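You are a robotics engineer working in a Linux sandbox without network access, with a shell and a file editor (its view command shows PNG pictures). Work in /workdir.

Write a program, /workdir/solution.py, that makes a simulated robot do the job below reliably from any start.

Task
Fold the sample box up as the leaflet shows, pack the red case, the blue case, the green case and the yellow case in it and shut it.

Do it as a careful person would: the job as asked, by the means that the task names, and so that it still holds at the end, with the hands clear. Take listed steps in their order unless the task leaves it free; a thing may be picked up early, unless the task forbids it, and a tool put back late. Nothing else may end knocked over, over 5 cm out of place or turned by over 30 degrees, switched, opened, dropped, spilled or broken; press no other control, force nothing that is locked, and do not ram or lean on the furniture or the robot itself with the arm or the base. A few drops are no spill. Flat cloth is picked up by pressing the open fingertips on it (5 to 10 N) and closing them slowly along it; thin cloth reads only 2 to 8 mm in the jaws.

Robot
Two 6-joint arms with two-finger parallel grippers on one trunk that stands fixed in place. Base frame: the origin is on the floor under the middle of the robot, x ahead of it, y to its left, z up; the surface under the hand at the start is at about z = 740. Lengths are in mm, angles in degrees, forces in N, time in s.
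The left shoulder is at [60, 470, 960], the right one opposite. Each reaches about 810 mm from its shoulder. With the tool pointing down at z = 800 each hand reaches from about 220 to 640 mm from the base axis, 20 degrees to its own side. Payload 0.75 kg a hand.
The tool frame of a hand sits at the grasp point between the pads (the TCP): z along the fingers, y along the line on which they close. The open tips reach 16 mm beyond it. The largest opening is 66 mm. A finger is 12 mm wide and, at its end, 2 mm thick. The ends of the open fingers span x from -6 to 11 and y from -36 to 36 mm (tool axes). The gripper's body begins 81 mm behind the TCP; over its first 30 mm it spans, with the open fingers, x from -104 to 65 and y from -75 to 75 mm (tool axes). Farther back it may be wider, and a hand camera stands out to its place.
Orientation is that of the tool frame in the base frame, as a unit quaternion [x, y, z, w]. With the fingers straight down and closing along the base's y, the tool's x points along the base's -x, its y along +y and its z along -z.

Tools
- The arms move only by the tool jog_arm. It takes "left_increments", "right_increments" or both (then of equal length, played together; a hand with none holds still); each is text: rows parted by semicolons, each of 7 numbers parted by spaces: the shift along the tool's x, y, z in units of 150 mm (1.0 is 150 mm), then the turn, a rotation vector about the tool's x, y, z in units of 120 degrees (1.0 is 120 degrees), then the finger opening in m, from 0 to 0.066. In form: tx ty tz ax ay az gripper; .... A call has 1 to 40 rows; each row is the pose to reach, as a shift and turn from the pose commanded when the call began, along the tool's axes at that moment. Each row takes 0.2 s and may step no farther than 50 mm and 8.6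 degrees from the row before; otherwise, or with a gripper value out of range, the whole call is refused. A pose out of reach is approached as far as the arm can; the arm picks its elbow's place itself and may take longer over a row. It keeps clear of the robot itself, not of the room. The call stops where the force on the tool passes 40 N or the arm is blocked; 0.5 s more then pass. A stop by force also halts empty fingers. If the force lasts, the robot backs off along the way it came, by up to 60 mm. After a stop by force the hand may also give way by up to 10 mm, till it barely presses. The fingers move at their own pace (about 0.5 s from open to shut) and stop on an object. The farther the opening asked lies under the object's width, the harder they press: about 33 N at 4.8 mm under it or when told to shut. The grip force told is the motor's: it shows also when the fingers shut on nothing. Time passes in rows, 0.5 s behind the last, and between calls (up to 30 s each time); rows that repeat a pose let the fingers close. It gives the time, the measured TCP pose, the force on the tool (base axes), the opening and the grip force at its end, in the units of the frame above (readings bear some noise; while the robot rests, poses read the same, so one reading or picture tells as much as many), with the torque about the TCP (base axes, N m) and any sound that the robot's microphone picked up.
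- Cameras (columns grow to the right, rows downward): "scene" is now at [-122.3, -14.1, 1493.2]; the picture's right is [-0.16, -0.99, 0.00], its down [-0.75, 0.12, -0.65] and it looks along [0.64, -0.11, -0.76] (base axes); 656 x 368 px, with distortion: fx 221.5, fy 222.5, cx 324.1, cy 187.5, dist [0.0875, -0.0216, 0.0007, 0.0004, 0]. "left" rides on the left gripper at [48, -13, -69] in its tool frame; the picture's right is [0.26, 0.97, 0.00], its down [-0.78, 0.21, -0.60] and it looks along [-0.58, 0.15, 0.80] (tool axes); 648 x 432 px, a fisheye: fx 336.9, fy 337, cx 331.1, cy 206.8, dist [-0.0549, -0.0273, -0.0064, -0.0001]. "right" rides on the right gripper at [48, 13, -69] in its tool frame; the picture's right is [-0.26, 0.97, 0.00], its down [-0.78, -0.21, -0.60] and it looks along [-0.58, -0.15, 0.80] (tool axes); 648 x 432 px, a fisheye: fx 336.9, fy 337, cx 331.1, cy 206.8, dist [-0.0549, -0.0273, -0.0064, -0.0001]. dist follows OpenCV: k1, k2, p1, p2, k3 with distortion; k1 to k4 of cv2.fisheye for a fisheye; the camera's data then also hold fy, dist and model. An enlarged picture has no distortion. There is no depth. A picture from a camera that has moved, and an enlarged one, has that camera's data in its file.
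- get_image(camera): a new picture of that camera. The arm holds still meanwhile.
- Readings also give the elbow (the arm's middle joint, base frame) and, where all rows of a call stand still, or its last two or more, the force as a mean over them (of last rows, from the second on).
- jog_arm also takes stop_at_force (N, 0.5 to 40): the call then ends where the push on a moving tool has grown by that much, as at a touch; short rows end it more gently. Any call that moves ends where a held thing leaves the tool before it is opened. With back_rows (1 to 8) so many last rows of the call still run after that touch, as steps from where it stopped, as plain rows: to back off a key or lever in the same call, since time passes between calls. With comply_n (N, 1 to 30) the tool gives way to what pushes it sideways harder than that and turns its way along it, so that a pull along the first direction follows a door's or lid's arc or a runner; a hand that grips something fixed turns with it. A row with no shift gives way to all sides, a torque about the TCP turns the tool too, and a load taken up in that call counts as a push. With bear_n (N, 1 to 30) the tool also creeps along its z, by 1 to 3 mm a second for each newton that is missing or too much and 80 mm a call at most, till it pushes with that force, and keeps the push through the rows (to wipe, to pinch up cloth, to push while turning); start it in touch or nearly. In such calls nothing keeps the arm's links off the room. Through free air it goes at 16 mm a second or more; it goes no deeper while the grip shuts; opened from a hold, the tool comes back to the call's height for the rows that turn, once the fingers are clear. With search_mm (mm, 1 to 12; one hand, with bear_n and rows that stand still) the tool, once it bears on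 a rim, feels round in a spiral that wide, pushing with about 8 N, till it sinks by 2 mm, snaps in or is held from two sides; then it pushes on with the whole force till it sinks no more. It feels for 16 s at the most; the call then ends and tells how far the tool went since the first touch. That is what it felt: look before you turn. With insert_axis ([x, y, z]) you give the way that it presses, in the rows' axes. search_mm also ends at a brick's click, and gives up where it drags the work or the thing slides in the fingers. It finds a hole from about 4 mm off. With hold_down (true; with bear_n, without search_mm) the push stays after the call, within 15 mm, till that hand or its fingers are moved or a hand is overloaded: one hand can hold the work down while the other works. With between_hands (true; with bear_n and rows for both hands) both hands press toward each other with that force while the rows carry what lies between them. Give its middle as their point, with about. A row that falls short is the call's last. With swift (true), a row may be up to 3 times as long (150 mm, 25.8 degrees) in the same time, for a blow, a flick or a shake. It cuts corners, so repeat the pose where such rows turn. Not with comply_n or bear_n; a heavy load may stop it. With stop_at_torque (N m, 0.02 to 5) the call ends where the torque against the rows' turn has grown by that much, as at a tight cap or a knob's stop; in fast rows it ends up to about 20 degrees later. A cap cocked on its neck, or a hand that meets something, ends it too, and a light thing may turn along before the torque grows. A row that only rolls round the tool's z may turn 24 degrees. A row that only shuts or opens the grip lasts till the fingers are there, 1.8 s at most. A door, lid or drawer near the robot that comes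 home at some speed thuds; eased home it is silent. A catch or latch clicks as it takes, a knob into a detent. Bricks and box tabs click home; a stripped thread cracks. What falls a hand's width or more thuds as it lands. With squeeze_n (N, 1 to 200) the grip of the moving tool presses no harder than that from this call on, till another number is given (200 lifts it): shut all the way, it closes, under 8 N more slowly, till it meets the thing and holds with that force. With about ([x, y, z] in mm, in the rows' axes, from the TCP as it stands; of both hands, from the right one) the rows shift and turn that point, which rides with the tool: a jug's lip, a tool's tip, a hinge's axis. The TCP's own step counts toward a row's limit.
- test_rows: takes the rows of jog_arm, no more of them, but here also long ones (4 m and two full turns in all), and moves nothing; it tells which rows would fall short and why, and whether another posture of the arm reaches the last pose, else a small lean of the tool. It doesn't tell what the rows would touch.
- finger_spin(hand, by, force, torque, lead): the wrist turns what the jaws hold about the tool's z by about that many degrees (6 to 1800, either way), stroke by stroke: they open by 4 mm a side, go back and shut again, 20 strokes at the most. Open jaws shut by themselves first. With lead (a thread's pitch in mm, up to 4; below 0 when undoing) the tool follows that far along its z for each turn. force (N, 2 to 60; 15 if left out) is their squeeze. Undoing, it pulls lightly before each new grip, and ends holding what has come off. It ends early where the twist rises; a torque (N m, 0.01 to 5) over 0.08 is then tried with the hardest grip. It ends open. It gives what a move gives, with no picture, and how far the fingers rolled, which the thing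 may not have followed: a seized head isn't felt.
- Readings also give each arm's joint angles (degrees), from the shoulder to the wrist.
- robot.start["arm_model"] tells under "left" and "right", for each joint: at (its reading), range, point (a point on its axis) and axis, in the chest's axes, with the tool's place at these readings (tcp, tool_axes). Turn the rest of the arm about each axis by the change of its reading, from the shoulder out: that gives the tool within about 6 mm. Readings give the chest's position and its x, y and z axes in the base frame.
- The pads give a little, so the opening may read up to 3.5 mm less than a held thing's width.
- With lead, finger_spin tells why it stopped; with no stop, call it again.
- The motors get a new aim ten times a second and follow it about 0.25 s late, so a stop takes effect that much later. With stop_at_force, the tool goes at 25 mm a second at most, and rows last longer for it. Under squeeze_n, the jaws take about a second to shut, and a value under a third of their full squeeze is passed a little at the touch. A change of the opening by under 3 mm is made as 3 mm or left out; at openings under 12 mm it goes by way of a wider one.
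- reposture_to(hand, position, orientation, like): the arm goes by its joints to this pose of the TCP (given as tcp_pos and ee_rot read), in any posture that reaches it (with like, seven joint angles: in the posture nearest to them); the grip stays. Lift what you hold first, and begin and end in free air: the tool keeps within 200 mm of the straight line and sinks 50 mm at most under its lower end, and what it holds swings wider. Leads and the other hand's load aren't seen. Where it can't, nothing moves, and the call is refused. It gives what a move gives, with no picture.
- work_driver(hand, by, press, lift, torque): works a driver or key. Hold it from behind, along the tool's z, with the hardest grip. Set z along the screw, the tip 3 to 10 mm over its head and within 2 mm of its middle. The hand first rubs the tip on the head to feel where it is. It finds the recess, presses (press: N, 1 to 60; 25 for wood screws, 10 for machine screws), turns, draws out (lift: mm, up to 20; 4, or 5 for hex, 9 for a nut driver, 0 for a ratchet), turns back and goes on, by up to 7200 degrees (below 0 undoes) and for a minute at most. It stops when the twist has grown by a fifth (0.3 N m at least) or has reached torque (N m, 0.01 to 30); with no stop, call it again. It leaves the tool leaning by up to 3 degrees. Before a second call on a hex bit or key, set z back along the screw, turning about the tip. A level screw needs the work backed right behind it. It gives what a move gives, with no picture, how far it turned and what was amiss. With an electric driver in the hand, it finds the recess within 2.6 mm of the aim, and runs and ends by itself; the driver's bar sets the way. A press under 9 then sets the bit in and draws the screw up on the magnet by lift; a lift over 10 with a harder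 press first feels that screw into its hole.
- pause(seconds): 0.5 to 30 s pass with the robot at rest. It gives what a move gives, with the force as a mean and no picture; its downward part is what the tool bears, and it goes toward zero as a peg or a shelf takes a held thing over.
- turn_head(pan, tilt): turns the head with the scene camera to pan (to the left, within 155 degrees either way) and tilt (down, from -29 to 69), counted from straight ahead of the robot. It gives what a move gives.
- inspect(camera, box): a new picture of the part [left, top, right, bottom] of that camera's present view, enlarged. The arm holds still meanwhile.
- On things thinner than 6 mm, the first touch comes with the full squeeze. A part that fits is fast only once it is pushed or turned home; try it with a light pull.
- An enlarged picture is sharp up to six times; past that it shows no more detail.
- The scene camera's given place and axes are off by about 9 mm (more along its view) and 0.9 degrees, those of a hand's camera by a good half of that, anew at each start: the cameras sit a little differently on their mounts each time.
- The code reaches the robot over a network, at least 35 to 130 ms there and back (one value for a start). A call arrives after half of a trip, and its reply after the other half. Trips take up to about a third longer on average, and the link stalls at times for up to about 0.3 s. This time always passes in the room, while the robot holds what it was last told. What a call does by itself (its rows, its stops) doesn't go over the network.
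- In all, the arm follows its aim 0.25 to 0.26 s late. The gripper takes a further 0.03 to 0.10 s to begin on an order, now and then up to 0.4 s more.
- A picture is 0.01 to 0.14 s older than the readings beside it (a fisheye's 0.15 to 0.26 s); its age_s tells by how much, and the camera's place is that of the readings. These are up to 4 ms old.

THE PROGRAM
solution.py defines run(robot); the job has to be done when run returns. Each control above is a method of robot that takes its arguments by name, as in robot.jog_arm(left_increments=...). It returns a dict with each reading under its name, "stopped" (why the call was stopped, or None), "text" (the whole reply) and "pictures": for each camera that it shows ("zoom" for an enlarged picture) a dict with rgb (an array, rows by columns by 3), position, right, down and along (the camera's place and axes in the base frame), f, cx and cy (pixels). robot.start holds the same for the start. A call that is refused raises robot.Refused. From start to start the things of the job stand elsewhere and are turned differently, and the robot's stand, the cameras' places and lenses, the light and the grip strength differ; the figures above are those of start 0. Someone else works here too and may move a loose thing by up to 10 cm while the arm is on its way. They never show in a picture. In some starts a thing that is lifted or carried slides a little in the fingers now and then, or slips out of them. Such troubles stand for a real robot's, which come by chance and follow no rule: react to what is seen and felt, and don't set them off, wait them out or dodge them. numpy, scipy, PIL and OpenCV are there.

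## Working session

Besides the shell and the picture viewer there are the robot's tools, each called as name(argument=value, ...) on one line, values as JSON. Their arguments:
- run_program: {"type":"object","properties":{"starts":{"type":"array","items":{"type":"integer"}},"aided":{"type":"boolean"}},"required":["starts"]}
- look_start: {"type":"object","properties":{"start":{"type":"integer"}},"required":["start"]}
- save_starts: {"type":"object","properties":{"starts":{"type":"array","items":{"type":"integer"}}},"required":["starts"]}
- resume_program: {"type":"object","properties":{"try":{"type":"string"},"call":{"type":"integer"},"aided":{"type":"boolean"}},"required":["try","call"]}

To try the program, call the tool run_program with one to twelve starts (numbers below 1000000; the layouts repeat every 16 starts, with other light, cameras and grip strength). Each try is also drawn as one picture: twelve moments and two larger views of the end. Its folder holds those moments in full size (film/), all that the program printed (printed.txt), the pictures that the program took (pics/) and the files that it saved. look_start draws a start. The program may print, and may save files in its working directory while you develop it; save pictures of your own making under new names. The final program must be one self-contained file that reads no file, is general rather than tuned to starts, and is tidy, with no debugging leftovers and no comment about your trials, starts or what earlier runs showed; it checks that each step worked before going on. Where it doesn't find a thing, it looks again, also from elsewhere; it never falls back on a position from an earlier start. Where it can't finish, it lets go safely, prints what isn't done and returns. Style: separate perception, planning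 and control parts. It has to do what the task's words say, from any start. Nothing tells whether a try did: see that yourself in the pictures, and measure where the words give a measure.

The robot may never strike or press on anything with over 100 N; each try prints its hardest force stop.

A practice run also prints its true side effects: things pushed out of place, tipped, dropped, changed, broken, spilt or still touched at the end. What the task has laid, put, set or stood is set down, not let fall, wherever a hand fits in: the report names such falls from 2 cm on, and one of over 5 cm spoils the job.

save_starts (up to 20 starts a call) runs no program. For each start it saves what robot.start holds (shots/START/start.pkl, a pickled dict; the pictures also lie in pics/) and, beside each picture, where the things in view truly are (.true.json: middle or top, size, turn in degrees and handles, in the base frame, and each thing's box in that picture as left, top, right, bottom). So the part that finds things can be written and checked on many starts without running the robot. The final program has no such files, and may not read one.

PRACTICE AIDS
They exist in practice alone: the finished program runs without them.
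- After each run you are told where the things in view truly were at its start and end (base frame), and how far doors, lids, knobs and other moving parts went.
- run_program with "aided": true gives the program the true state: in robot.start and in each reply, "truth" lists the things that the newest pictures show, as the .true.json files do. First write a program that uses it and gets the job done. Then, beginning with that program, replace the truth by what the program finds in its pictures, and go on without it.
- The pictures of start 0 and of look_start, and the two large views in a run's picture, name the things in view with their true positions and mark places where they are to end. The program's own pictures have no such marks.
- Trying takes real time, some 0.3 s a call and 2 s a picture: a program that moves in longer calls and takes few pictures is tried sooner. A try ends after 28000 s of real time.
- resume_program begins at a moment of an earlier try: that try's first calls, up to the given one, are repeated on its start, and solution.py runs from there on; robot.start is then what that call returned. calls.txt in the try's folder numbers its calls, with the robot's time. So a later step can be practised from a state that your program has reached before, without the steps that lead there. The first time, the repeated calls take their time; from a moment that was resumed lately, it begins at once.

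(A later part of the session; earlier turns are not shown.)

run_program(starts=[2,4,5,7], aided=true)

```text
start 2: the program ran to its end; ended at 1462 s after 819 calls; force stops 1, the hardest at 40 N; side effects: none; picture: runs/090_start2/film.png
truly, at the start (base frame, mm): sample box middle [483.0, -17.0, 741.0], turned 19.0 degrees; red case middle [450.0, -264.0, 749.0], turned 104.0 degrees; sample box inside top [483.0, -15.0, 743.0], turned 19.0 degrees; blue case middle [598.0, -248.0, 749.0], turned -10.0 degrees; green case middle [405.0, 351.0, 749.0], turned 118.0 degrees; yellow case middle [551.0, 347.0, 749.0], turned -27.0 degrees; sample box left side middle [375.0, -54.0, 741.0], turned to 0.0 degrees (shut 90.0, open 0.0); sample box left front ear middle [409.0, -150.0, 741.0], turned to -0.0 degrees (shut 90.0, open 0.0); sample box left lid wing middle [321.0, 134.0, 741.0], turned to 0.0 degrees (shut 90.0, open 0.0); sample box left back ear middle [343.0, 39.0, 741.0], turned to 0.0 degrees (shut 90.0, open 0.0); sample box front wall middle [516.0, -111.0, 741.0], turned to -0.0 degrees (shut 90.0, open 0.0); sample box wall top middle [524.0, -135.0, 741.0], turned to -0.0 degrees (shut 90.0, open 0.0); sample box lid middle [420.0, 166.0, 741.0], turned to 0.0 degrees (shut 90.0, open 0.0); sample box inner wall middle [533.0, -159.0, 741.0], turned to 0.0 degrees (shut 90.0, open 0.0); sample box lid flap middle [390.0, 250.0, 741.0], turned to 0.0 degrees (shut 90.0, open 0.0); sample box back wall middle [451.0, 77.0, 741.0], turned to -0.0 degrees (shut 90.0, open 0.0)
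truly, at the end (base frame, mm): sample box middle [397.0, -26.0, 741.0], turned 8.0 degrees; red case middle [435.0, -48.0, 752.0], turned 98.0 degrees; blue case middle [361.0, -59.0, 752.0], turned -83.0 degrees; yellow case middle [355.0, -1.0, 752.0], turned 8.0 degrees; sample box wall top middle [407.0, -99.0, 787.0], turned to 88.5 degrees (shut 90.0, open 0.0); sample box front wall middle [408.0, -102.0, 764.0], turned to 89.3 degrees (shut 90.0, open 0.0); sample box inner wall middle [407.0, -95.0, 765.0], turned to 90.6 degrees (shut 90.0, open 0.0); sample box lid flap middle [406.0, -90.0, 762.0], turned to 84.6 degrees (shut 90.0, open 0.0); sample box back wall middle [387.0, 51.0, 764.0], turned to 87.4 degrees (shut 90.0, open 0.0)
truly, parts that move: sample box left side turns from 90 (shut) to 0 (open) degrees: 0 at the start, 0 to 138.1 on the way, 89.2 at the end; sample box left front ear turns from 90 (shut) to 0 (open) degrees: -0 at the start, -7.6 to 138.9 on the way, 89.6 at the end; sample box left lid wing turns from 90 (shut) to 0 (open) degrees: 0 at the start, 0 to 160.1 on the way, 94.2 at the end; sample box left back ear turns from 90 (shut) to 0 (open) degrees: 0 at the start, -7.6 to 156.5 on the way, 91.1 at the end; sample box front wall turns from 90 (shut) to 0 (open) degrees: -0 at the start, -0.3 to 90.6 on the way, 89.3 at the end; sample box wall top turns from 90 (shut) to 0 (open) degrees: -0 at the start, -0 to 97.9 on the way, 88.5 at the end; sample box lid turns from 90 (shut) to 0 (open) degrees: 0 at the start, -0.9 to 95 on the way, 95 at the end; sample box inner wall turns from 90 (shut) to 0 (open) degrees: 0 at the start, -0.2 to 111.8 on the way, 90.6 at the end

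start 4: the program ran to its end; ended at 1331 s after 742 calls; force stops 5, the hardest at 43 N; side effects: none; picture: runs/090_start4/film.png
truly, at the start (base frame, mm): sample box middle [324.0, -94.0, 741.0], turned 1.0 degrees; red case middle [441.0, -327.0, 749.0], turned -116.0 degrees; sample box inside top [324.0, -93.0, 743.0], turned 1.0 degrees; blue case middle [300.0, -313.0, 749.0], turned -54.0 degrees; green case middle [313.0, 262.0, 749.0], turned 141.0 degrees; yellow case middle [575.0, 270.0, 749.0], turned 176.0 degrees; sample box front wall middle [327.0, -194.0, 741.0], turned to -0.0 degrees (shut 90.0, open 0.0); sample box wall top middle [328.0, -219.0, 741.0], turned to -0.0 degrees (shut 90.0, open 0.0); sample box inner wall middle [328.0, -245.0, 741.0], turned to 0.0 degrees (shut 90.0, open 0.0); sample box right front ear middle [441.0, -193.0, 741.0], turned to -0.0 degrees (shut 90.0, open 0.0); sample box lid middle [319.0, 99.0, 741.0], turned to 0.0 degrees (shut 90.0, open 0.0); sample box right side middle [438.0, -91.0, 741.0], turned to 0.0 degrees (shut 90.0, open 0.0); sample box lid flap middle [317.0, 188.0, 741.0], turned to 0.0 degrees (shut 90.0, open 0.0); sample box right lid wing middle [423.0, 104.0, 741.0], turned to 0.0 degrees (shut 90.0, open 0.0); sample box left front ear middle [213.0, -199.0, 741.0], turned to -0.0 degrees (shut 90.0, open 0.0); sample box back wall middle [322.0, 5.0, 741.0], turned to -0.0 degrees (shut 90.0, open 0.0)
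truly, at the end (base frame, mm): sample box middle [374.0, 10.0, 742.0], turned 3.0 degrees; red case middle [375.0, -461.0, 749.0], turned -90.0 degrees; sample box inside top [374.0, 11.0, 743.0], turned 3.0 degrees; blue case middle [300.0, -313.0, 749.0], turned -54.0 degrees; green case middle [369.0, 420.0, 749.0], turned -179.0 degrees; yellow case middle [575.0, 270.0, 749.0], turned 176.0 degrees; sample box lid flap middle [357.0, 292.0, 742.0], turned to 0.3 degrees (shut 90.0, open 0.0); sample box left lid wing middle [258.0, 199.0, 742.0], turned to 0.3 degrees (shut 90.0, open 0.0); sample box lid middle [362.0, 203.0, 742.0], turned to -0.0 degrees (shut 90.0, open 0.0); sample box right lid wing middle [466.0, 212.0, 742.0], turned to 0.3 degrees (shut 90.0, open 0.0); sample box back wall middle [368.0, 109.0, 742.0], turned to -0.0 degrees (shut 90.0, open 0.0); sample box left back ear middle [302.0, 83.0, 765.0], turned to 79.2 degrees (shut 90.0, open 0.0); sample box wall top middle [378.0, -64.0, 787.0], turned to 77.2 degrees (shut 90.0, open 0.0); sample box right back ear middle [435.0, 89.0, 763.0], turned to 84.3 degrees (shut 90.0, open 0.0); sample box front wall middle [378.0, -67.0, 764.0], turned to 89.5 degrees (shut 90.0, open 0.0); sample box inner wall middle [378.0, -60.0, 766.0], turned to 101.6 degrees (shut 90.0, open 0.0)
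truly, parts that move: sample box front wall turns from 90 (shut) to 0 (open) degrees: -0 at the start, -0.2 to 91.6 on the way, 89.5 at the end; sample box wall top turns from 90 (shut) to 0 (open) degrees: -0 at the start, -0 to 97.8 on the way, 77.2 at the end; sample box inner wall turns from 90 (shut) to 0 (open) degrees: 0 at the start, -0.7 to 111.7 on the way, 101.6 at the end; sample box right front ear turns from 90 (shut) to 0 (open) degrees: -0 at the start, -10.2 to 138 on the way, 89.6 at the end; sample box lid turns from 90 (shut) to 0 (open) degrees: 0 at the start, -0.2 to 0.3 on the way, -0 at the end; sample box right side turns from 90 (shut) to 0 (open) degrees: 0 at the start, 0 to 139.3 on the way, 91.6 at the end; sample box lid flap turns from 90 (shut) to 0 (open) degrees: 0 at the start, 0 to 0.5 on the way, 0.3 at the end; sample box right lid wing turns from 90 (shut) to 0 (open) degrees: 0 at the start, 0 to 0.5 on the way, 0.3 at the end

start 5: the program ran to its end; ended at 1129 s after 613 calls; force stops 4, the hardest at 40 N; side effects: none; picture: runs/090_start5/film.png
truly, at the start (base frame, mm): sample box middle [351.0, -157.0, 741.0], turned 32.0 degrees; red case middle [304.0, -405.0, 749.0], turned 62.0 degrees; sample box inside top [350.0, -155.0, 743.0], turned 32.0 degrees; blue case middle [624.0, -335.0, 749.0], turned 89.0 degrees; green case middle [291.0, 227.0, 749.0], turned -54.0 degrees; yellow case middle [491.0, 348.0, 749.0], turned -16.0 degrees; sample box inner wall middle [431.0, -284.0, 741.0], turned to 0.0 degrees (shut 90.0, open 0.0); sample box wall top middle [417.0, -263.0, 741.0], turned to -0.0 degrees (shut 90.0, open 0.0); sample box front wall middle [404.0, -241.0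, 741.0], turned to -0.0 degrees (shut 90.0, open 0.0); sample box left front ear middle [308.0, -303.0, 741.0], turned to -0.0 degrees (shut 90.0, open 0.0); sample box right front ear middle [502.0, -183.0, 741.0], turned to -0.0 degrees (shut 90.0, open 0.0); sample box right lid wing middle [336.0, 65.0, 741.0], turned to 0.0 degrees (shut 90.0, open 0.0); sample box lid middle [249.0, 7.0, 741.0], turned to -0.0 degrees (shut 90.0, open 0.0); sample box lid flap middle [202.0, 83.0, 741.0], turned to 0.0 degrees (shut 90.0, open 0.0); sample box right back ear middle [396.0, -13.0, 741.0], turned to 0.0 degrees (shut 90.0, open 0.0); sample box back wall middle [299.0, -72.0, 741.0], turned to -0.0 degrees (shut 90.0, open 0.0)
truly, at the end (base frame, mm): sample box middle [364.0, -23.0, 742.0], turned 11.0 degrees; red case middle [304.0, -405.0, 749.0], turned 62.0 degrees; sample box inside top [364.0, -21.0, 743.0], turned 11.0 degrees; blue case middle [624.0, -335.0, 749.0], turned 89.0 degrees; green case middle [383.0, 377.0, 749.0], turned 0.0 degrees; yellow case middle [491.0, 348.0, 749.0], turned -16.0 degrees; sample box lid flap middle [310.0, 255.0, 742.0], turned to 0.2 degrees (shut 90.0, open 0.0); sample box lid middle [327.0, 167.0, 741.0], turned to 0.0 degrees (shut 90.0, open 0.0); sample box right lid wing middle [429.0, 190.0, 742.0], turned to 0.7 degrees (shut 90.0, open 0.0); sample box left lid wing middle [224.0, 150.0, 742.0], turned to 0.2 degrees (shut 90.0, open 0.0); sample box wall top middle [384.0, -125.0, 781.0], turned to 31.7 degrees (shut 90.0, open 0.0); sample box inner wall middle [380.0, -106.0, 793.0], turned to 70.7 degrees (shut 90.0, open 0.0); sample box left front ear middle [314.0, -111.0, 767.0], turned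 to 82.0 degrees (shut 90.0, open 0.0); sample box front wall middle [381.0, -112.0, 760.0], turned to 53.0 degrees (shut 90.0, open 0.0); sample box back wall middle [345.0, 74.0, 742.0], turned to -0.0 degrees (shut 90.0, open 0.0); sample box right back ear middle [418.0, 66.0, 768.0], turned to 82.7 degrees (shut 90.0, open 0.0)
truly, parts that move: sample box inner wall turns from 90 (shut) to 0 (open) degrees: 0 at the start, 0 to 119.1 on the way, 70.7 at the end; sample box wall top turns from 90 (shut) to 0 (open) degrees: -0 at the start, -0 to 97.3 on the way, 31.7 at the end; sample box front wall turns from 90 (shut) to 0 (open) degrees: -0 at the start, -0.2 to 91.6 on the way, 53 at the end; sample box left front ear turns from 90 (shut) to 0 (open) degrees: -0 at the start, -11.9 to 139.3 on the way, 82 at the end; sample box right front ear turns from 90 (shut) to 0 (open) degrees: -0 at the start, -3.9 to 138.6 on the way, 81.1 at the end; sample box right lid wing turns from 90 (shut) to 0 (open) degrees: 0 at the start, 0 to 0.9 on the way, 0.7 at the end; sample box lid turns from 90 (shut) to 0 (open) degrees: -0 at the start, -0.4 to 0.4 on the way, 0 at the end; sample box lid flap turns from 90 (shut) to 0 (open) degrees: 0 at the start, 0 to 0.4 on the way, 0.2 at the end

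start 7: the program ran to its end; ended at 1461 s after 813 calls; force stops 0; side effects: none; picture: runs/090_start7/film.png
truly, at the start (base frame, mm): sample box middle [441.0, -74.0, 741.0], turned 2.0 degrees; red case middle [447.0, -300.0, 749.0], turned 25.0 degrees; sample box inside top [441.0, -72.0, 743.0], turned 2.0 degrees; blue case middle [640.0, -215.0, 749.0], turned 4.0 degrees; green case middle [548.0, 286.0, 749.0], turned 66.0 degrees; yellow case middle [316.0, 267.0, 749.0], turned -51.0 degrees; sample box left front ear middle [330.0, -179.0, 741.0], turned to -0.0 degrees (shut 90.0, open 0.0); sample box front wall middle [444.0, -173.0, 741.0], turned to -0.0 degrees (shut 90.0, open 0.0); sample box wall top middle [444.0, -199.0, 741.0], turned to -0.0 degrees (shut 90.0, open 0.0); sample box inner wall middle [445.0, -224.0, 741.0], turned to 0.0 degrees (shut 90.0, open 0.0); sample box left side middle [327.0, -77.0, 741.0], turned to 0.0 degrees (shut 90.0, open 0.0); sample box right front ear middle [558.0, -172.0, 741.0], turned to -0.0 degrees (shut 90.0, open 0.0); sample box left lid wing middle [331.0, 119.0, 741.0], turned to 0.0 degrees (shut 90.0, open 0.0); sample box left back ear middle [324.0, 21.0, 741.0], turned to 0.0 degrees (shut 90.0, open 0.0); sample box right side middle [555.0, -71.0, 741.0], turned to 0.0 degrees (shut 90.0, open 0.0); sample box back wall middle [438.0, 25.0, 741.0], turned to -0.0 degrees (shut 90.0, open 0.0)
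truly, at the end (base frame, mm): yellow case middle [335.0, -7.0, 752.0], turned 0.0 degrees; sample box wall top middle [376.0, -110.0, 787.0], turned to 89.3 degrees (shut 90.0, open 0.0); sample box front wall middle [376.0, -113.0, 764.0], turned to 89.3 degrees (shut 90.0, open 0.0); sample box inner wall middle [376.0, -106.0, 764.0], turned to 89.8 degrees (shut 90.0, open 0.0); sample box lid flap middle [376.0, -102.0, 762.0], turned to 84.9 degrees (shut 90.0, open 0.0)
truly, parts that move: sample box left front ear turns from 90 (shut) to 0 (open) degrees: -0 at the start, -11.2 to 140.6 on the way, 89.6 at the end; sample box front wall turns from 90 (shut) to 0 (open) degrees: -0 at the start, -0.2 to 90.6 on the way, 89.3 at the end; sample box wall top turns from 90 (shut) to 0 (open) degrees: -0 at the start, -0 to 98 on the way, 89.3 at the end; sample box inner wall turns from 90 (shut) to 0 (open) degrees: 0 at the start, -0.4 to 110.3 on the way, 89.8 at the end; sample box left side turns from 90 (shut) to 0 (open) degrees: 0 at the start, 0 to 139.8 on the way, 89.2 at the end; sample box right front ear turns from 90 (shut) to 0 (open) degrees: -0 at the start, -9.6 to 138.3 on the way, 89.6 at the end; sample box left lid wing turns from 90 (shut) to 0 (open) degrees: 0 at the start, 0 to 156.6 on the way, 92.3 at the end; sample box left back ear turns from 90 (shut) to 0 (open) degrees: 0 at the start, -11.1 to 154.4 on the way, 90.2 at the end
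```

```bash
cd /workdir; for s in 2 7; do echo; echo START $s; grep -E "^(sync|aim|==|   STOP|Trace|Failed|geom|   slid|   lid)" runs/090_start$s/out.txt | cut -c1-170; done
```

```text
START 2
== side+ t 54.5
   slid to [368.6  -6.4  19.1] for [367.5  -5. ] 19.2 2 hands
sync [389. -11.  18.] err [ 0.3 -0.7  0.1]  
   slid to [370.5  -7.5  19.1] for [367.5  -5. ] 18.29 2 hands
sync [374.  -9.  19.] err [ 0.9  0.  -0.7]  
sync [374.  -8.  19.] err [-0.1  0.1 -0.7]  side+:18/18
sync [370.  -8.  20.] err [-0.8  0.1 -0.3]  side+:81/81
== side- t 241.7
sync [371.  -5.  20.] err [-1.   0.3 -0.3]  side-:21/21
sync [371.  -6.  20.] err [-0.7 -0.8 -0.1]  side-:79/81
== back ear+ t 344.3
sync [371.  -7.  20.] err [ 1.9 -0.6 -0.4]  be+:92/93
== back ear- t 398.9
sync [369.  -6.  19.] err [-0.4  0.2  0. ]  be-:93/92
== front ear+ t 454.7
   STOP stopped in row 5 (left hand): the force on the tool passed its limit at 40 N (the readings are from after the stop); the commanded pose is now the measured one
sync [374. -20.  14.] err [-0.5 -0.5  0.3]  fe+:-1/-1
sync [376. -20.  14.] err [ 1.  -0.1  0.3]  fe+:82/82
== front ear- t 552.8
sync [375. -19.  14.] err [0.6 0.3 0.1]  fe-:81/81
== front t 613.5
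sync [378. -18.  14.] err [ 1.1 -0.6  0.3]  front:-1/-0 top:6/6 inner:6/4
sync [378. -18.  14.] err [ 1.1 -0.6  0.3]  
sync [376. -17.  15.] err [ 1.2 -0.4  0.4]  side-:80/90 front:50/48 top:64/50 inner:1/17
sync [373. -16.  15.] err [ 0.2 -0.2 -0.1]  fe-:83/90 front:92/89 top:88/82 inner:91/97 fe+:83/90
sync [373. -16.  15.] err [ 0.2 -1.2 -0.1]  front:90/89 top:91/88 inner:86/91
== red t 835.4
sync [373. -16.  15.] err [ 0.2 -1.2 -0.1]  top:94/88 inner:83/91 fe+:85/90
sync [373. -16.  15.] err [ 0.6 -1.2 -0.1]  
== blue t 872.5
sync [373. -16.  15.] err [ 0.6 -1.2 -0.1]  
sync [373. -16.  15.] err [ 0.6 -1.2 -0.1]  
== green t 903.0
sync [373. -16.  15.] err [-0.4 -0.2 -0.1]  
sync [373. -16.  15.] err [-0.4 -0.2 -0.1]  
== yellow t 943.2
sync [373. -16.  15.] err [-0.4 -0.2 -0.1]  
sync [373. -16.  15.] err [-0.4 -0.2 -0.1]  
== wing- t 971.7
   slid to [396.7 -18.5   2.1] for [392.5 -20. ] 2.34 2 hands
sync [397. -19.   5.] err [ 0.4  0.4 -0.4]  
sync [398. -22.   5.] err [ 0.2 -0.6 -0.4]  wing-:25/26
sync [395. -25.   5.] err [-1.4 -1.2 -0.2]  wing-:94/95
== wing+ t 1116.8
sync [397. -23.   5.] err [ 0.2 -0.3  0.1]  top:99/88 inner:79/91 wing+:11/12
sync [401. -19.   8.] err [ 0.8 -0.5  0.1]  inner:76/91 wing+:101/101
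== flap t 1213.0
sync [403. -19.   8.] err [ 1.3 -0.5  0.1]  inner:79/91 flap:25/26
sync [402. -22.   8.] err [-0.6 -2.5 -0.2]  top:102/88 inner:73/91 flap:70/71
== lid t 1300.4
sync [400. -21.   8.] err [-1.8  0.  -0.2]  top:98/88 lid:-1/-1 inner:79/91 flap:69/69 back:7/6
sync [402. -22.   8.] err [ 1.1 -0.1 -0.1]  top:104/88 lid:4/-0 inner:73/91 flap:60/64 back:37/40
sync [400. -23.   8.] err [ 0.5  0.8 -0.3]  lid:68/65 back:90/91
   lid short 3.36
sync [400. -23.   8.] err [ 0.5  0.8 -0.3]  lid:70/68 back:90/91
   lid short 1.0
sync [400. -23.   8.] err [ 0.5  0.8 -0.3]  top:112/88 lid:94/95 flap:90/85 back:90/87

START 7
== side+ t 54.4
   slid to [330.5 -97.    1.3] for [330. -95.] 1.68 2 hands
sync [352. -90.   3.] err [-0.4  0.8  0.8]  
sync [352. -90.   3.] err [1.  0.8 0.5]  side+:7/7
sync [350. -91.   2.] err [0.2 1.4 0.7]  side+:21/22
sync [347. -92.   1.] err [-0.2  1.2  0.5]  side+:81/81
== side- t 203.3
   slid to [391.  -75.4  10.1] for [392.5 -80. ] 10.0 2 hands
sync [380. -82.   7.] err [ 0.1  0.2 -0.1]  
sync [380. -80.   7.] err [ 0.5  0.5 -0.1]  side-:0/0
sync [382. -77.   7.] err [-0.2 -0.2  0.3]  side-:19/20
sync [382. -76.   7.] err [0.2 1.3 0.7]  side-:81/82
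== back ear+ t 366.8
sync [382. -76.   7.] err [0.2 1.3 0.7]  
   slid to [330.7 -36.    2.3] for [330. -35.] 2.0 2 hands
sync [345. -45.   4.] err [0.2 1.2 0.6]  
sync [345. -46.   4.] err [-0.4  0.   0.5]  be+:91/90
== back ear- t 492.1
sync [344. -47.   4.] err [-0.3  0.2  0.2]  be-:92/91
== front ear+ t 551.6
sync [343. -47.   4.] err [ 0.3 -0.8  0.2]  fe+:82/81
== front ear- t 594.7
sync [342. -45.   4.] err [ 0.1 -0.3  0.2]  fe-:82/82
== front t 651.8
sync [345. -45.   4.] err [-0.3 -0.9  0.4]  front:-0/-0 top:7/6 inner:7/7
sync [345. -42.   4.] err [0.7 0.2 0.2]  front:50/49 top:63/56 inner:4/12 side-:82/90
sync [344. -40.   4.] err [-0.3  0.4  0.3]  front:90/90 top:84/77 inner:95/102 fe+:82/90
sync [344. -40.   4.] err [0.2 1.  0.5]  fe-:83/90 front:90/89 top:98/90 inner:80/90
== red t 822.6
sync [344. -40.   4.] err [0.2 1.  0.5]  top:102/90 inner:77/90
sync [344. -40.   4.] err [0.2 1.  0.5]  
== blue t 849.9
sync [344. -40.   4.] err [0.2 1.  0.5]  
sync [344. -40.   4.] err [0.2 1.  0.5]  
== green t 882.5
sync [344. -40.   4.] err [0.2 1.  0.5]  
sync [344. -40.   4.] err [0.2 1.  0.5]  
== yellow t 910.5
sync [344. -40.   4.] err [0.2 0.6 0.3]  
sync [344. -41.   4.] err [0.2 0.2 0.3]  top:99/90
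== wing- t 948.3
   slid to [369.5 -33.5  -4.6] for [367.5 -35. ] -6.0 2 hands
sync [370. -36.  -2.] err [ 1.8 -0.1  0.2]  fe-:86/90 fe+:85/90
sync [369. -36.  -2.] err [1.2 0.5 0.2]  wing-:24/25
sync [369. -37.  -2.] err [-0.2  0.1  0.9]  wing-:92/92
== wing+ t 1080.9
sync [369. -37.  -2.] err [-0.2 -0.3 -0.1]  wing+:-1/0
sync [369. -37.  -2.] err [-0.2  0.1 -0.1]  fe-:83/90 wing+:0/2
sync [366. -37.  -2.] err [-1.8 -0.9  0.3]  top:96/89 inner:82/90 wing+:25/26
sync [371. -33.   1.] err [-1.2 -0.1  0.1]  top:100/89 inner:79/90 wing+:100/102
== flap t 1228.1
sync [371. -35.   1.] err [-2.2  0.   0.1]  flap:18/23
sync [371. -35.   1.] err [-2.1  0.   0.1]  flap:66/67
== lid t 1306.4
sync [373. -35.   1.] err [ 0.  -0.4  0.3]  back:5/6 flap:64/64 lid:1/-1
sync [373. -35.   1.] err [-0.8 -1.4  0.1]  top:103/89 inner:74/90 back:38/40 flap:62/64 lid:3/0
sync [374. -36.   1.] err [ 0.2 -1.1 -0. ]  back:90/91 lid:67/66
   lid short 3.48
sync [374. -36.   1.] err [ 0.2 -0.1  0.3]  back:90/90 lid:70/68
   lid short 0.64
sync [374. -36.   1.] err [ 0.2 -0.1 -0. ]  top:100/89 wing-:87/92 back:89/88 flap:55/85 lid:95/95
```

```bash
cd /workdir; for s in 4 5; do echo; echo START $s; sed -n '/^== front t/,$p' runs/090_start$s/out.txt | grep -v leave | cut -c1-170; done
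```

```text
START 4
== front t 686.2
aim  [368. -17.   3.] err [ 1.5  4.1 -1. ]  
   r press tip [22.1 -1.2 -1.3] off [ 1.9 -1.2 -1.3] F [ 4.5 -5.4 34.7] w 55.1 7.2  
   r tilt tip [14.7 -1.  17.4] off [ 1.1 -1.   1.6] F [ 6.5 -7.  29.8] w 52.0 7.4  
sync [371. -14.   3.] err [ 1.5  3.1 -1. ]  front:0/-0 top:2/11 inner:9/-1
   grip red right 40.0 [2.  0.6 1.8]
   put 40.0 [-1.4  0.9 -2. ] [ 1.  -0.1  0.3]
sync [371. -14.   3.] err [ 1.5  3.1 -1. ]  top:5/11 inner:6/-1
aim  [371. -14.   3.] err [ 1.5  3.1 -0.9]  
   l reach tip [8.1 2.2 2.3] off [-1.8  2.2 -4. ] F [-0.9  1.2  1. ] w 36.0 0.0  
   l pinch tip [-0.5  0.7  3.8] off [-0.5  0.7 -1.7] F [ 2.9 -2.  -0.3] w 2.2 16.4  
   l press tip [-0.5  1.9  3. ] off [-0.5  1.9  0.2] F [ 1.6 -1.8 17.2] w 2.2 16.2  
aim  [372. -14.   3.] err [ 1.2  3.1 -0.7]  side+:78/92 be+:91/86
   r stand tip [ 0.1 -0.4 54.6] off [-0.3 -0.4 -0.8] F [ 1.9 -0.5  1.5] w 36.0 0.1  
   r crease tip [-10.1  -0.9  41.9] off [-3.2 -0.9  4.8] F [ 0.5 -0.1 16.8] w 22.8 5.8  
   r back tip [43.3  0.7 54.9] off [ 1.3  0.7 -0.3] F [-0.7  1.5 -2.2] w 38.9 0.1  
sync [368. -11.   3.] err [ 1.3  4.1 -0.3]  front:48/48 top:42/46 inner:8/6 side-:80/88
aim  [368. -11.   3.] err [ 1.3  4.1 -0.3]  
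   l reach tip [8.3 2.  2.2] off [-1.6  2.  -4.1] F [-1.9  1.2  0.9] w 36.0 0.2  
   l pinch tip [-1.7 -0.4  6.7] off [-1.6 -0.4  1.3] F [ 3.2 -2.6 -1.3] w 2.2 15.7  
   l press tip [-1.6  0.3  4.4] off [-1.6  0.3  1.6] F [ 2.  -3.7 18.8] w 2.4 15.8  
   r stand tip [-9. -0. 48.] off [-0.9 -0.  -1.5] F [ 1.1 -1.9  1.4] w 47.8 0.0  
   ( stopped in row 28 (right hand): the held thing left the tool; the commanded pose is now the measured one )
   ( stopped in row 2 (right hand): the held thing left the tool; the commanded pose is now the measured one )
   r roll tip [-14.3  -1.2  16.4] off [-4.1 -1.2  2.7] F [ 1.2 -0.6  1.2] w 27.4 3.2  
   r swing tip [-9.8  1.4 22.4] off [-5.   1.4  8.2] F [-3.9  0.8 -1.1] w 20.2 22.7  
   r pinch tip [-7.6  0.6 25.5] off [-3.4  0.6  9.5] F [-3.1  1.8 -1.5] w 15.6 18.0  
   r click tip [-6.4 -0.7 19.7] off [-2.2 -0.7  7.7] F [-1.  -0.2 19.5] w 16.3 11.4  
sync [373. -19.   3.] err [ 1.7  4.1 -0.3]  front:49/50 top:63/57 inner:40/46
aim  [373. -19.   3.] err [ 1.7  4.1 -0.3]  
   l reach tip [18.4 -9.9 39.6] off [ 8.5 -9.9 33.4] F [-0.6  1.2  0.5] w 35.7 0.0  
   l pinch tip [  9.  -13.4  42.1] off [  9.1 -13.4  36.7] F [ 1.7 -1.1 -1.3] w 2.4 14.0  
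   l press tip [ 10.4 -12.8  39.7] off [ 10.5 -12.8  36.9] F [-0.2 -1.  18.2] w 2.9 15.7  
aim  [377. -19.   2.] err [ 1.4  3.8 -0.9]  
   r stand tip [-14.5   1.4  40. ] off [-0.4  1.4  5.3] F [ 3.8 -2.8  4.5] w 39.8 2.5  
   r roll tip [-18.9   2.9  42.8] off [-8.7  2.9 29.1] F [ 14.9 -13.1  29.6] w 34.7 24.5  
   r swing tip [-17.8   3.2  43.2] off [-13.    3.2  29. ] F [-1.6 -1.7 14.5] w 30.4 28.1  
   r pinch tip [-7.9  6.  44.4] off [-3.7  6.  28.4] F [ 6.3 -4.8 17.4] w 6.1 28.0  
   STOP stopped in row 12 (right hand): the force on the tool passed its limit at 41 N (the readings are from after the stop); the commanded pose is now the measured one
sync [380. -11.   3.] err [ 1.8  3.8 -0.3]  front:51/52 top:64/57 inner:36/42
aim  [380. -11.   3.] err [ 1.8  3.8 -0.5]  
   l reach tip [12.7 -3.2  3.6] off [ 2.8 -3.2 -2.7] F [ 0.3 -0.   1.9] w 36.0 0.1  
   l pinch tip [-1.5 -1.5  5.6] off [-1.4 -1.5  0.2] F [ 0.4 -1.6 -0.6] w 2.2 16.0  
   l press tip [-1.9 -2.   4.4] off [-1.8 -2.   1.6] F [-2.7  2.9 17.3] w 2.2 15.7  
   r stand tip [-16.4  -0.   32.9] off [-2.1 -0.  -2.1] F [ 3.5 -2.2  3.1] w 39.8 1.4  
   r roll tip [-20.5   2.1  37. ] off [-10.3   2.1  23.3] F [ 13.8 -11.3  27.6] w 34.7 25.0  
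   r swing tip [-20.2   2.5  38.3] off [-15.4   2.5  24.1] F [-3.1 -2.1 13.8] w 34.0 23.4  
   r pinch tip [-16.1   2.6  39.9] off [-11.9   2.6  23.9] F [ 1.3 -2.4 14.6] w 25.3 27.7  
   STOP stopped in row 14 (right hand): the force on the tool passed its limit at 40 N (the readings are from after the stop); the commanded pose is now the measured one
sync [381.  -5.   3.] err [ 1.7  3.9 -0.5]  front:52/53 top:54/57 inner:54/49
aim  [381.  -5.   3.] err [ 1.7  3.9 -0.5]  
   l reach tip [11.8 -2.   5.2] off [ 1.9 -2.  -1.1] F [-0.4 -0.1  1.1] w 36.0 0.0  
   l pinch tip [-3.2 -0.9  5.3] off [-3.1 -0.9 -0.1] F [-0.2 -0.4 -0.2] w 2.2 15.6  
   l press tip [-3.2 -1.6  4.3] off [-3.1 -1.6  1.5] F [-1.6  2.6 16.1] w 2.2 15.1  
   r stand tip [-14.9  -1.   35.8] off [-1.3 -1.   0.7] F [ 3.1 -2.2  3.6] w 35.7 1.4  
   r roll tip [-19.9   1.9  39.2] off [-9.8  1.9 25.4] F [ 12.  -11.1  27.9] w 33.0 16.8  
   r swing tip [-19.7   2.1  40.7] off [-14.9   2.1  26.4] F [-2.6 -2.6 13.1] w 31.8 23.9  
   r pinch tip [-15.8   2.3  41.8] off [-11.6   2.3  25.8] F [-0.5 -2.1 14.1] w 23.8 28.1  
   STOP stopped in row 14 (right hand): the force on the tool passed its limit at 42 N (the readings are from after the stop); the commanded pose is now the measured one
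sync [384.  -2.   3.] err [ 0.4  3.6 -0.3]  front:52/53 top:57/57 inner:49/49
aim  [385.  -2.   3.] err [ 0.8  3.6 -0.5]  
   l reach tip [12.6 -0.4  3.7] off [ 2.7 -0.4 -2.6] F [-0.7 -0.8  1.9] w 37.2 0.0  
   l pinch tip [-0.   0.   3.3] off [ 0.   0.  -2.1] F [ 1.  -1.6  1.7] w 1.9 27.4  
   l press tip [-0.7  0.5  2.9] off [-0.6  0.5  0.1] F [-1.8  4.6 15.2] w 2.2 14.6  
aim  [385.  -3.   2.] err [ 1.6  3.1 -0.9]  side-:80/92
   r stand tip [-15.3  -1.9  35.2] off [-1.5 -1.9  0.2] F [ 2.8 -2.6  3.6] w 38.4 1.4  
   r roll tip [-20.    0.3  38.9] off [-9.8  0.3 25.1] F [ 12.8 -10.6  26.3] w 34.2 24.2  
   r swing tip [-20.1   0.7  40.2] off [-15.3   0.7  25.9] F [-1.7 -2.6 15.3] w 33.7 23.1  
   r pinch tip [-15.8   0.8  42. ] off [-11.6   0.8  26. ] F [ 2.  -5.2 17.3] w 24.8 27.9  
   STOP stopped in row 14 (right hand): the force on the tool passed its limit at 43 N (the readings are from after the stop); the commanded pose is now the measured one
sync [385.   4.   2.] err [ 1.7  4.7 -1.1]  front:51/53 top:62/56 inner:43/49 fe+:86/82 fe-:88/82
aim  [385.   4.   2.] err [ 1.7  4.3 -1.1]  
   l reach tip [7.9 0.2 3. ] off [-2.   0.2 -3.3] F [-0.  -0.7  1.3] w 35.9 0.0  
   l pinch tip [ 0.9 -0.1  6. ] off [ 0.9 -0.1  0.6] F [ 3.1 -2.7 -0.1] w 2.2 16.3  
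   l press tip [0.  0.6 4.4] off [0.1 0.6 1.6] F [ 1.7  0.1 19.3] w 2.4 16.9  
aim  [387.   3.   2.] err [ 0.9  3.6 -0.7]  side+:83/92
   r stand tip [-15.2   0.   35.6] off [-1.2  0.   1. ] F [ 4.3 -2.5  4.3] w 36.7 2.8  
   r roll tip [-17.4   1.7  41. ] off [-7.2  1.7 27.3] F [ 15.4 -11.4  29. ] w 33.5 16.8  
   r swing tip [-17.    1.8  42.5] off [-12.2   1.8  28.3] F [ 1.1 -3.4 15.1] w 32.1 24.3  
   r pinch tip [-13.    2.5  43.4] off [-8.8  2.5 27.4] F [ 4.8 -5.6 18.5] w 23.6 27.9  
   STOP stopped in row 14 (right hand): the force on the tool passed its limit at 41 N (the readings are from after the stop); the commanded pose is now the measured one
sync [384.   7.   3.] err [-0.4  3.8 -0.4]  front:52/53 top:61/56 inner:44/49
aim  [386.   7.   3.] err [ 0.8  3.4 -0.4]  
   l reach tip [9.1 1.5 3.3] off [-0.8  1.5 -3. ] F [-0.6  1.2  1.1] w 35.9 0.1  
   l pinch tip [-0.9 -0.2  4.7] off [-0.8 -0.2 -0.7] F [ 0.9 -1.2 -0.3] w 2.2 14.2  
   l press tip [-0.8  0.   1.3] off [-0.7  0.  -1.5] F [-0.8  0.  18.1] w 2.4 14.7  
   r stand tip [-15.   -1.7  34.3] off [-1.  -1.7 -0.4] F [ 2.6 -3.7  4.1] w 38.4 0.8  
   r roll tip [-20.2   0.6  35.4] off [-10.    0.6  21.7] F [11.6 -7.9 22.7] w 39.3 23.5  
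   r swing tip [-20.6   0.9  37.2] off [-15.8   0.9  23. ] F [-2.6 -2.5 12.1] w 39.4 24.3  
   r pinch tip [-16.    1.1  39.1] off [-11.8   1.1  23.1] F [ 0.5 -1.3 13.2] w 29.6 28.0  
   r click tip [-16.2   1.6  38.8] off [-12.    1.6  26.8] F [ 6.1 -8.1 34.8] w 30.9 11.2  
sync [381.  10.   3.] err [ 1.1  3.8 -0.3]  front:51/53 top:58/52 inner:47/51
aim  [381.  10.   3.] err [ 1.1  3.4 -0.4]  
   l reach tip [8.5 2.3 4.1] off [-1.4  2.3 -2.2] F [0.1 0.5 0.9] w 35.9 0.0  
   l pinch tip [-1.3  1.2  6.3] off [-1.3  1.2  0.9] F [ 2.2 -0.9  0.1] w 2.2 13.9  
   l press tip [-1.7  1.7  1.5] off [-1.6  1.7 -1.3] F [-1.3  1.  17.6] w 2.4 14.8  
aim  [380.  10.   3.] err [ 1.7  3.4 -0.4]  fe+:83/89
   r stand tip [-14.3  -0.7  34.6] off [-0.4 -0.7 -0.5] F [ 4.  -2.7  5.8] w 36.0 3.4  
   r roll tip [-12.2  -2.6  11.7] off [-2.  -2.6 -2. ] F [ 3.8 -3.4  3.2] w 27.5 1.6  
   r swing tip [-3.9 -1.7 11.5] off [ 0.9 -1.7 -2.8] F [-2.4  1.2 -2.4] w 11.2 5.1  
   r pinch tip [-3.8 -1.8 12.1] off [ 0.4 -1.8 -3.9] F [-2.3  1.  -2.2] w 8.2 27.5  
   r click tip [-3.5 -1.8  5. ] off [ 0.7 -1.8 -7. ] F [-4.1  1.6 11.1] w 9.0 9.8  
sync [378.  10.   3.] err [-0.5  3.4 -0.4]  front:87/90 top:76/77 inner:103/102
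Traceback (most recent call last):
  File "/workdir/dev/harness.py", line 49, in run
    try: f(robot)
         ~^^^^^^^
  File "solution.py", line 5, in run
    c=dev(Job(Proxy(robot))); CELL.append(c); c.survey(); checkpoint(c,'survey'); go(c)
                                                                                  ~~^^^
  File "/workdir/dev/harness.py", line 119, in go
    print('==',name,'t',c.motion.reply['time_s']); step(); checkpoint(c,name.replace(' ','_'))
                                                   ~~~~^^
  File "/workdir/src/skills.py", line 418, in fold_front
    self.until("the front wall is not locked", lambda: rolled() and self.seated, step, 10, ["front", "top", "inner"])
    ~~~~~~~~~~^^^^^^^^^^^^^^^^^^^^^^^^^^^^^^^^^^^^^^^^^^^^^^^^^^^^^^^^^^^^^^^^^^^^^^^^^^^^^^^^^^^^^^^^^^^^^^^^^^^^^^^
  File "/workdir/src/skills.py", line 308, in until
    raise Failed(what)
geom.Failed: the front wall is not locked

CHECKPOINT end call 742

START 5
== front t 546.8
   r press tip [25.7 -0.8 -0.9] off [ 5.5 -0.8 -1. ] F [ 0.5 -2.2 28.1] w 52.5 0.0  
   r tilt tip [19.3 -2.  15.7] off [ 5.7 -2.  -0.1] F [ 6.3 -7.3 27.9] w 49.2 5.3  
sync [366. -46.  10.] err [ 1.5  1.2 -0. ]  inner:6/5 top:3/4 front:0/-0
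   l reach tip [8.2 1.8 3.4] off [-1.7  1.8 -2.9] F [-0.1  0.8  2. ] w 36.6 0.2  
   l pinch tip [1.  0.3 4.3] off [ 1.1  0.3 -1.1] F [ 2.8 -3.8  0.3] w 2.1 33.1  
   l press tip [0.4 0.5 4.1] off [0.5 0.5 1.3] F [ 1.6 -2.2 19.1] w 2.1 17.5  
   r stand tip [-1.3  0.3 56. ] off [-1.6  0.3  0.5] F [ 2.4 -1.2  3. ] w 36.0 0.5  
   r crease tip [-8.6 -1.7 34.6] off [-1.7 -1.7 -2.5] F [-1.8  2.4 10.4] w 23.1 7.8  
   r back tip [42.4  1.5 56. ] off [0.4 1.5 0.7] F [-0.3  1.7 -1.1] w 39.9 0.2  
sync [367. -45.  10.] err [ 1.2  1.3 -0.3]  inner:22/26 top:47/45 front:48/47
   l reach tip [ 9.  -0.5  5.7] off [-0.9 -0.5 -0.5] F [0.8 0.3 0.6] w 35.1 0.2  
   l pinch tip [0.7 0.2 6. ] off [0.7 0.2 0.6] F [ 1.5 -1.6  0. ] w 2.1 19.9  
   l press tip [-0.  1.  5.] off [0.1 1.  2.2] F [ 1.7  2.8 19.8] w 2.1 16.9  
   r stand tip [-12.1  -1.2  39.1] off [ 0.6 -1.2 -2.1] F [ 3.1 -3.6  2.7] w 48.3 1.1  
   r roll tip [-12.8  -0.9  15.3] off [-2.6 -0.9  1.6] F [ 3.1 -3.8  5.8] w 27.3 2.6  
   ( stopped in row 2 (right hand): the held thing left the tool; the commanded pose is now the measured one )
   ( stopped in row 3 (right hand): the held thing left the tool; the commanded pose is now the measured one )
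   r swing tip [-7.5 -0.4 15.5] off [-2.7 -0.4  1.3] F [-2.3  1.8 -2.5] w 16.5 21.4  
   r pinch tip [-4.7 -0.1 16.4] off [-0.5 -0.1  0.4] F [-2.1  4.1 -2. ] w 8.1 32.0  
   r click tip [-4.4 -0.7 10.4] off [-0.2 -0.7 -1.6] F [-3.  2. 14.] w 9.0 9.5  
sync [368. -45.  10.] err [ 0.8  1.3 -0. ]  inner:57/61 top:58/54 front:51/52
   l reach tip [7.3 1.3 4.9] off [-2.7  1.3 -1.3] F [ 0.5 -0.6  1.6] w 35.1 0.0  
   l pinch tip [-1.5  1.6  4.7] off [-1.4  1.6 -0.7] F [ 1.7 -0.9 -0.3] w 1.8 33.1  
   l press tip [-1.7  1.7  4.2] off [-1.6  1.7  1.4] F [-0.7  3.6 20.4] w 2.1 17.8  
   r stand tip [-12.3   0.2  34.9] off [0.9 0.2 1.4] F [ 7.6 -6.   9.5] w 33.6 2.2  
   r roll tip [-17.5   1.7  32.4] off [-7.3  1.7 18.7] F [  9.3 -11.9  26.1] w 33.3 19.3  
   r swing tip [-15.2   1.8  32.6] off [-10.4   1.8  18.4] F [-1.9 -3.6 12.9] w 30.3 23.7  
   r pinch tip [-11.6   2.1  34.3] off [-7.4  2.1 18.3] F [ 1.6 -3.6 13.9] w 21.9 32.6  
   ( stopped in row 14 (right hand): the held thing left the tool; the commanded pose is now the measured one )
   r click tip [-4.3 -5.9  0.9] off [ -0.1  -5.9 -11.1] F [-2.7  1.2  9.2] w 10.8 10.4  
sync [367. -45.  11.] err [ 0.4  1.3 -0.6]  inner:68/65 top:43/46 front:53/52
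   l reach tip [ 9.1 -0.3  3.6] off [-0.8 -0.3 -2.6] F [-0.4 -1.1  1.5] w 36.3 0.2  
   l pinch tip [0.2 0.2 5.8] off [0.3 0.2 0.4] F [ 1.3 -1.4  0.1] w 2.1 31.3  
   l press tip [-0.3  0.   5.3] off [-0.2  0.   2.5] F [-0.6  1.2 20.3] w 2.1 17.1  
   r stand tip [-12.9  -1.9  37.1] off [ 0.1 -1.9  1.3] F [ 7. -6.  8.] w 34.2 1.9  
   STOP stopped in row 13 (right hand): the force on the tool passed its limit at 40 N (the readings are from after the stop); the commanded pose is now the measured one
sync [366. -38.  10.] err [0.1 1.9 0.2]  inner:73/64 top:36/45 front:53/53
   l reach tip [11.1  2.7  4.2] off [ 1.2  2.7 -2.1] F [0.1 0.7 0.2] w 35.7 0.0  
   l pinch tip [-1.2 -1.3  6.5] off [-1.1 -1.3  1.1] F [ 2.4 -4.  -0.1] w 2.1 30.6  
   l press tip [-1.7 -0.7  6. ] off [-1.6 -0.7  3.2] F [ 0.4 -1.5 17.8] w 2.1 17.0  
   r stand tip [-13.5  -1.7  36.9] off [-0.7 -1.7  0.1] F [ 5.3 -4.7  5.3] w 33.6 2.5  
   r roll tip [-19.2   1.1  36.4] off [-9.   1.1 22.6] F [ 14.  -15.2  29.2] w 34.5 29.5  
   r swing tip [-18.7   1.3  37.7] off [-13.9   1.3  23.4] F [-1.6 -5.2 16.6] w 34.2 29.2  
   r pinch tip [-14.8   1.7  39.6] off [-10.6   1.7  23.6] F [ 1.7 -6.  18.2] w 25.5 33.3  
   STOP stopped in row 14 (right hand): the force on the tool passed its limit at 40 N (the readings are from after the stop); the commanded pose is now the measured one
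sync [365. -32.  11.] err [1.3 1.  0.1]  inner:68/66 top:37/40 front:54/53
   l reach tip [8.2 0.3 6.3] off [-1.7  0.3  0.1] F [ 0.4 -0.8  0.1] w 35.1 0.0  
   l pinch tip [ 0.9 -0.2  7.6] off [ 0.9 -0.2  2.2] F [ 2.7 -3.2  0.3] w 2.1 17.9  
   l press tip [-0.3 -0.2  7.1] off [-0.3 -0.2  4.3] F [ 0.2 -0.7 20.6] w 2.1 18.4  
   r stand tip [-12.7   0.1  34.8] off [ 0.4  0.1 -2.5] F [ 3.7 -1.8  1.4] w 33.9 1.5  
   r roll tip [-12.3  -1.3  13.6] off [-2.1 -1.3 -0.2] F [ 3.5 -3.6  2.6] w 26.4 1.2  
   ( stopped in row 11 (right hand): the held thing left the tool; the commanded pose is now the measured one )
   r swing tip [-3.7 -0.2 12.2] off [ 1.1 -0.2 -2.1] F [-3.4  3.7 -2.5] w 10.5 2.6  
   r pinch tip [-4.5 -0.4 13.3] off [-0.3 -0.4 -2.7] F [-4.9  5.  -0.4] w 8.1 31.4  
   r click tip [-4.7 -0.8 11.2] off [-0.5 -0.8 -0.8] F [-2.2  0.9 16.5] w 8.7 12.0  
sync [365. -32.  11.] err [-0.1  1.   0.2]  inner:71/69 top:38/41 front:53/53
   l reach tip [8.7 1.4 3.5] off [-1.2  1.4 -2.8] F [0.1 1.4 1.4] w 35.1 0.1  
   l pinch tip [-0.7  0.1  5.9] off [-0.6  0.1  0.5] F [ 1.9 -2.2  0.7] w 2.1 20.3  
   l press tip [-1.7  0.9  4.9] off [-1.6  0.9  2.1] F [-2.   1.7 20.1] w 2.1 16.2  
   r stand tip [-13.8  -1.3  36.5] off [-0.9 -1.3 -0. ] F [ 4.  -4.6  5.4] w 34.2 1.7  
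   STOP stopped in row 14 (right hand): the force on the tool passed its limit at 40 N (the readings are from after the stop); the commanded pose is now the measured one
sync [364. -24.  11.] err [ 1.6  1.  -0.3]  inner:68/69 top:42/41 front:53/53
   l reach tip [7.8 1.6 4.4] off [-2.1  1.6 -1.8] F [-0.6 -0.6  0.2] w 34.8 0.0  
   l pinch tip [-0.9 -0.2  6.1] off [-0.9 -0.2  0.7] F [ 2.7 -2.9  0.1] w 2.1 20.9  
   l press tip [-0.9  0.5  5.2] off [-0.8  0.5  2.4] F [-0.6 -0.1 20.4] w 2.1 17.1  
   r stand tip [-12.1  -0.6  32.6] off [ 0.9 -0.6 -3.4] F [ 3.2 -2.8  1.2] w 35.7 0.6  
   r roll tip [-12.    0.2  12. ] off [-1.8  0.2 -1.7] F [ 3.5 -3.2  3.2] w 26.7 1.3  
   ( stopped in row 11 (right hand): the held thing left the tool; the commanded pose is now the measured one )
   r swing tip [-3.4  0.3 12.1] off [ 1.4  0.3 -2.2] F [-2.3  1.1 -3.8] w 10.2 2.8  
   r pinch tip [-4.3  0.3 12.7] off [-0.1  0.3 -3.3] F [-4.3  4.8  0.4] w 8.1 28.4  
   r click tip [-4.3 -0.1 11.2] off [-0.1 -0.1 -0.8] F [-2.   1.4 16.2] w 8.7 11.7  
sync [364. -23.  11.] err [ 0.8  0.4 -0.3]  inner:65/70 top:46/41 front:52/53
   l reach tip [10.2  2.2  5.8] off [ 0.3  2.2 -0.5] F [-0.3 -0.   0.6] w 35.1 0.1  
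   l pinch tip [-2.6  0.8  7. ] off [-2.6  0.8  1.6] F [ 1.6 -0.4  0.2] w 2.1 19.9  
   l press tip [-2.8  0.7  6.5] off [-2.7  0.7  3.7] F [-2.   2.7 20.4] w 2.1 16.5  
   r stand tip [-13.4   0.   37. ] off [-0.3  0.   1.5] F [ 3.9 -4.1  4.9] w 33.9 1.0  
   r roll tip [-19.2   2.4  38.9] off [-9.   2.4 25.2] F [ 13.9 -14.6  30.5] w 33.9 29.7  
   r swing tip [-18.6   2.6  40.5] off [-13.8   2.6  26.2] F [ 1.1 -5.8 17.1] w 33.3 28.0  
   r pinch tip [-14.    3.2  42.2] off [-9.8  3.2 26.2] F [ 2.2 -4.8 18.9] w 23.4 33.0  
   STOP stopped in row 13 (right hand): the force on the tool passed its limit at 40 N (the readings are from after the stop); the commanded pose is now the measured one
sync [363. -18.  11.] err [ 1.3  0.8 -0. ]  inner:65/71 top:38/32 front:52/53
Traceback (most recent call last):
  File "/workdir/dev/harness.py", line 49, in run
    try: f(robot)
         ~^^^^^^^
  File "solution.py", line 5, in run
    c=dev(Job(Proxy(robot))); CELL.append(c); c.survey(); checkpoint(c,'survey'); go(c)
                                                                                  ~~^^^
  File "/workdir/dev/harness.py", line 119, in go
    print('==',name,'t',c.motion.reply['time_s']); step(); checkpoint(c,name.replace(' ','_'))
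                                                   ~~~~^^
  File "/workdir/src/skills.py", line 418, in fold_front
    self.until("the front wall is not locked", lambda: rolled() and self.seated, step, 10, ["front", "top", "inner"])
    ~~~~~~~~~~^^^^^^^^^^^^^^^^^^^^^^^^^^^^^^^^^^^^^^^^^^^^^^^^^^^^^^^^^^^^^^^^^^^^^^^^^^^^^^^^^^^^^^^^^^^^^^^^^^^^^^^
  File "/workdir/src/skills.py", line 308, in until
    raise Failed(what)
geom.Failed: the front wall is not locked

CHECKPOINT end call 613
```

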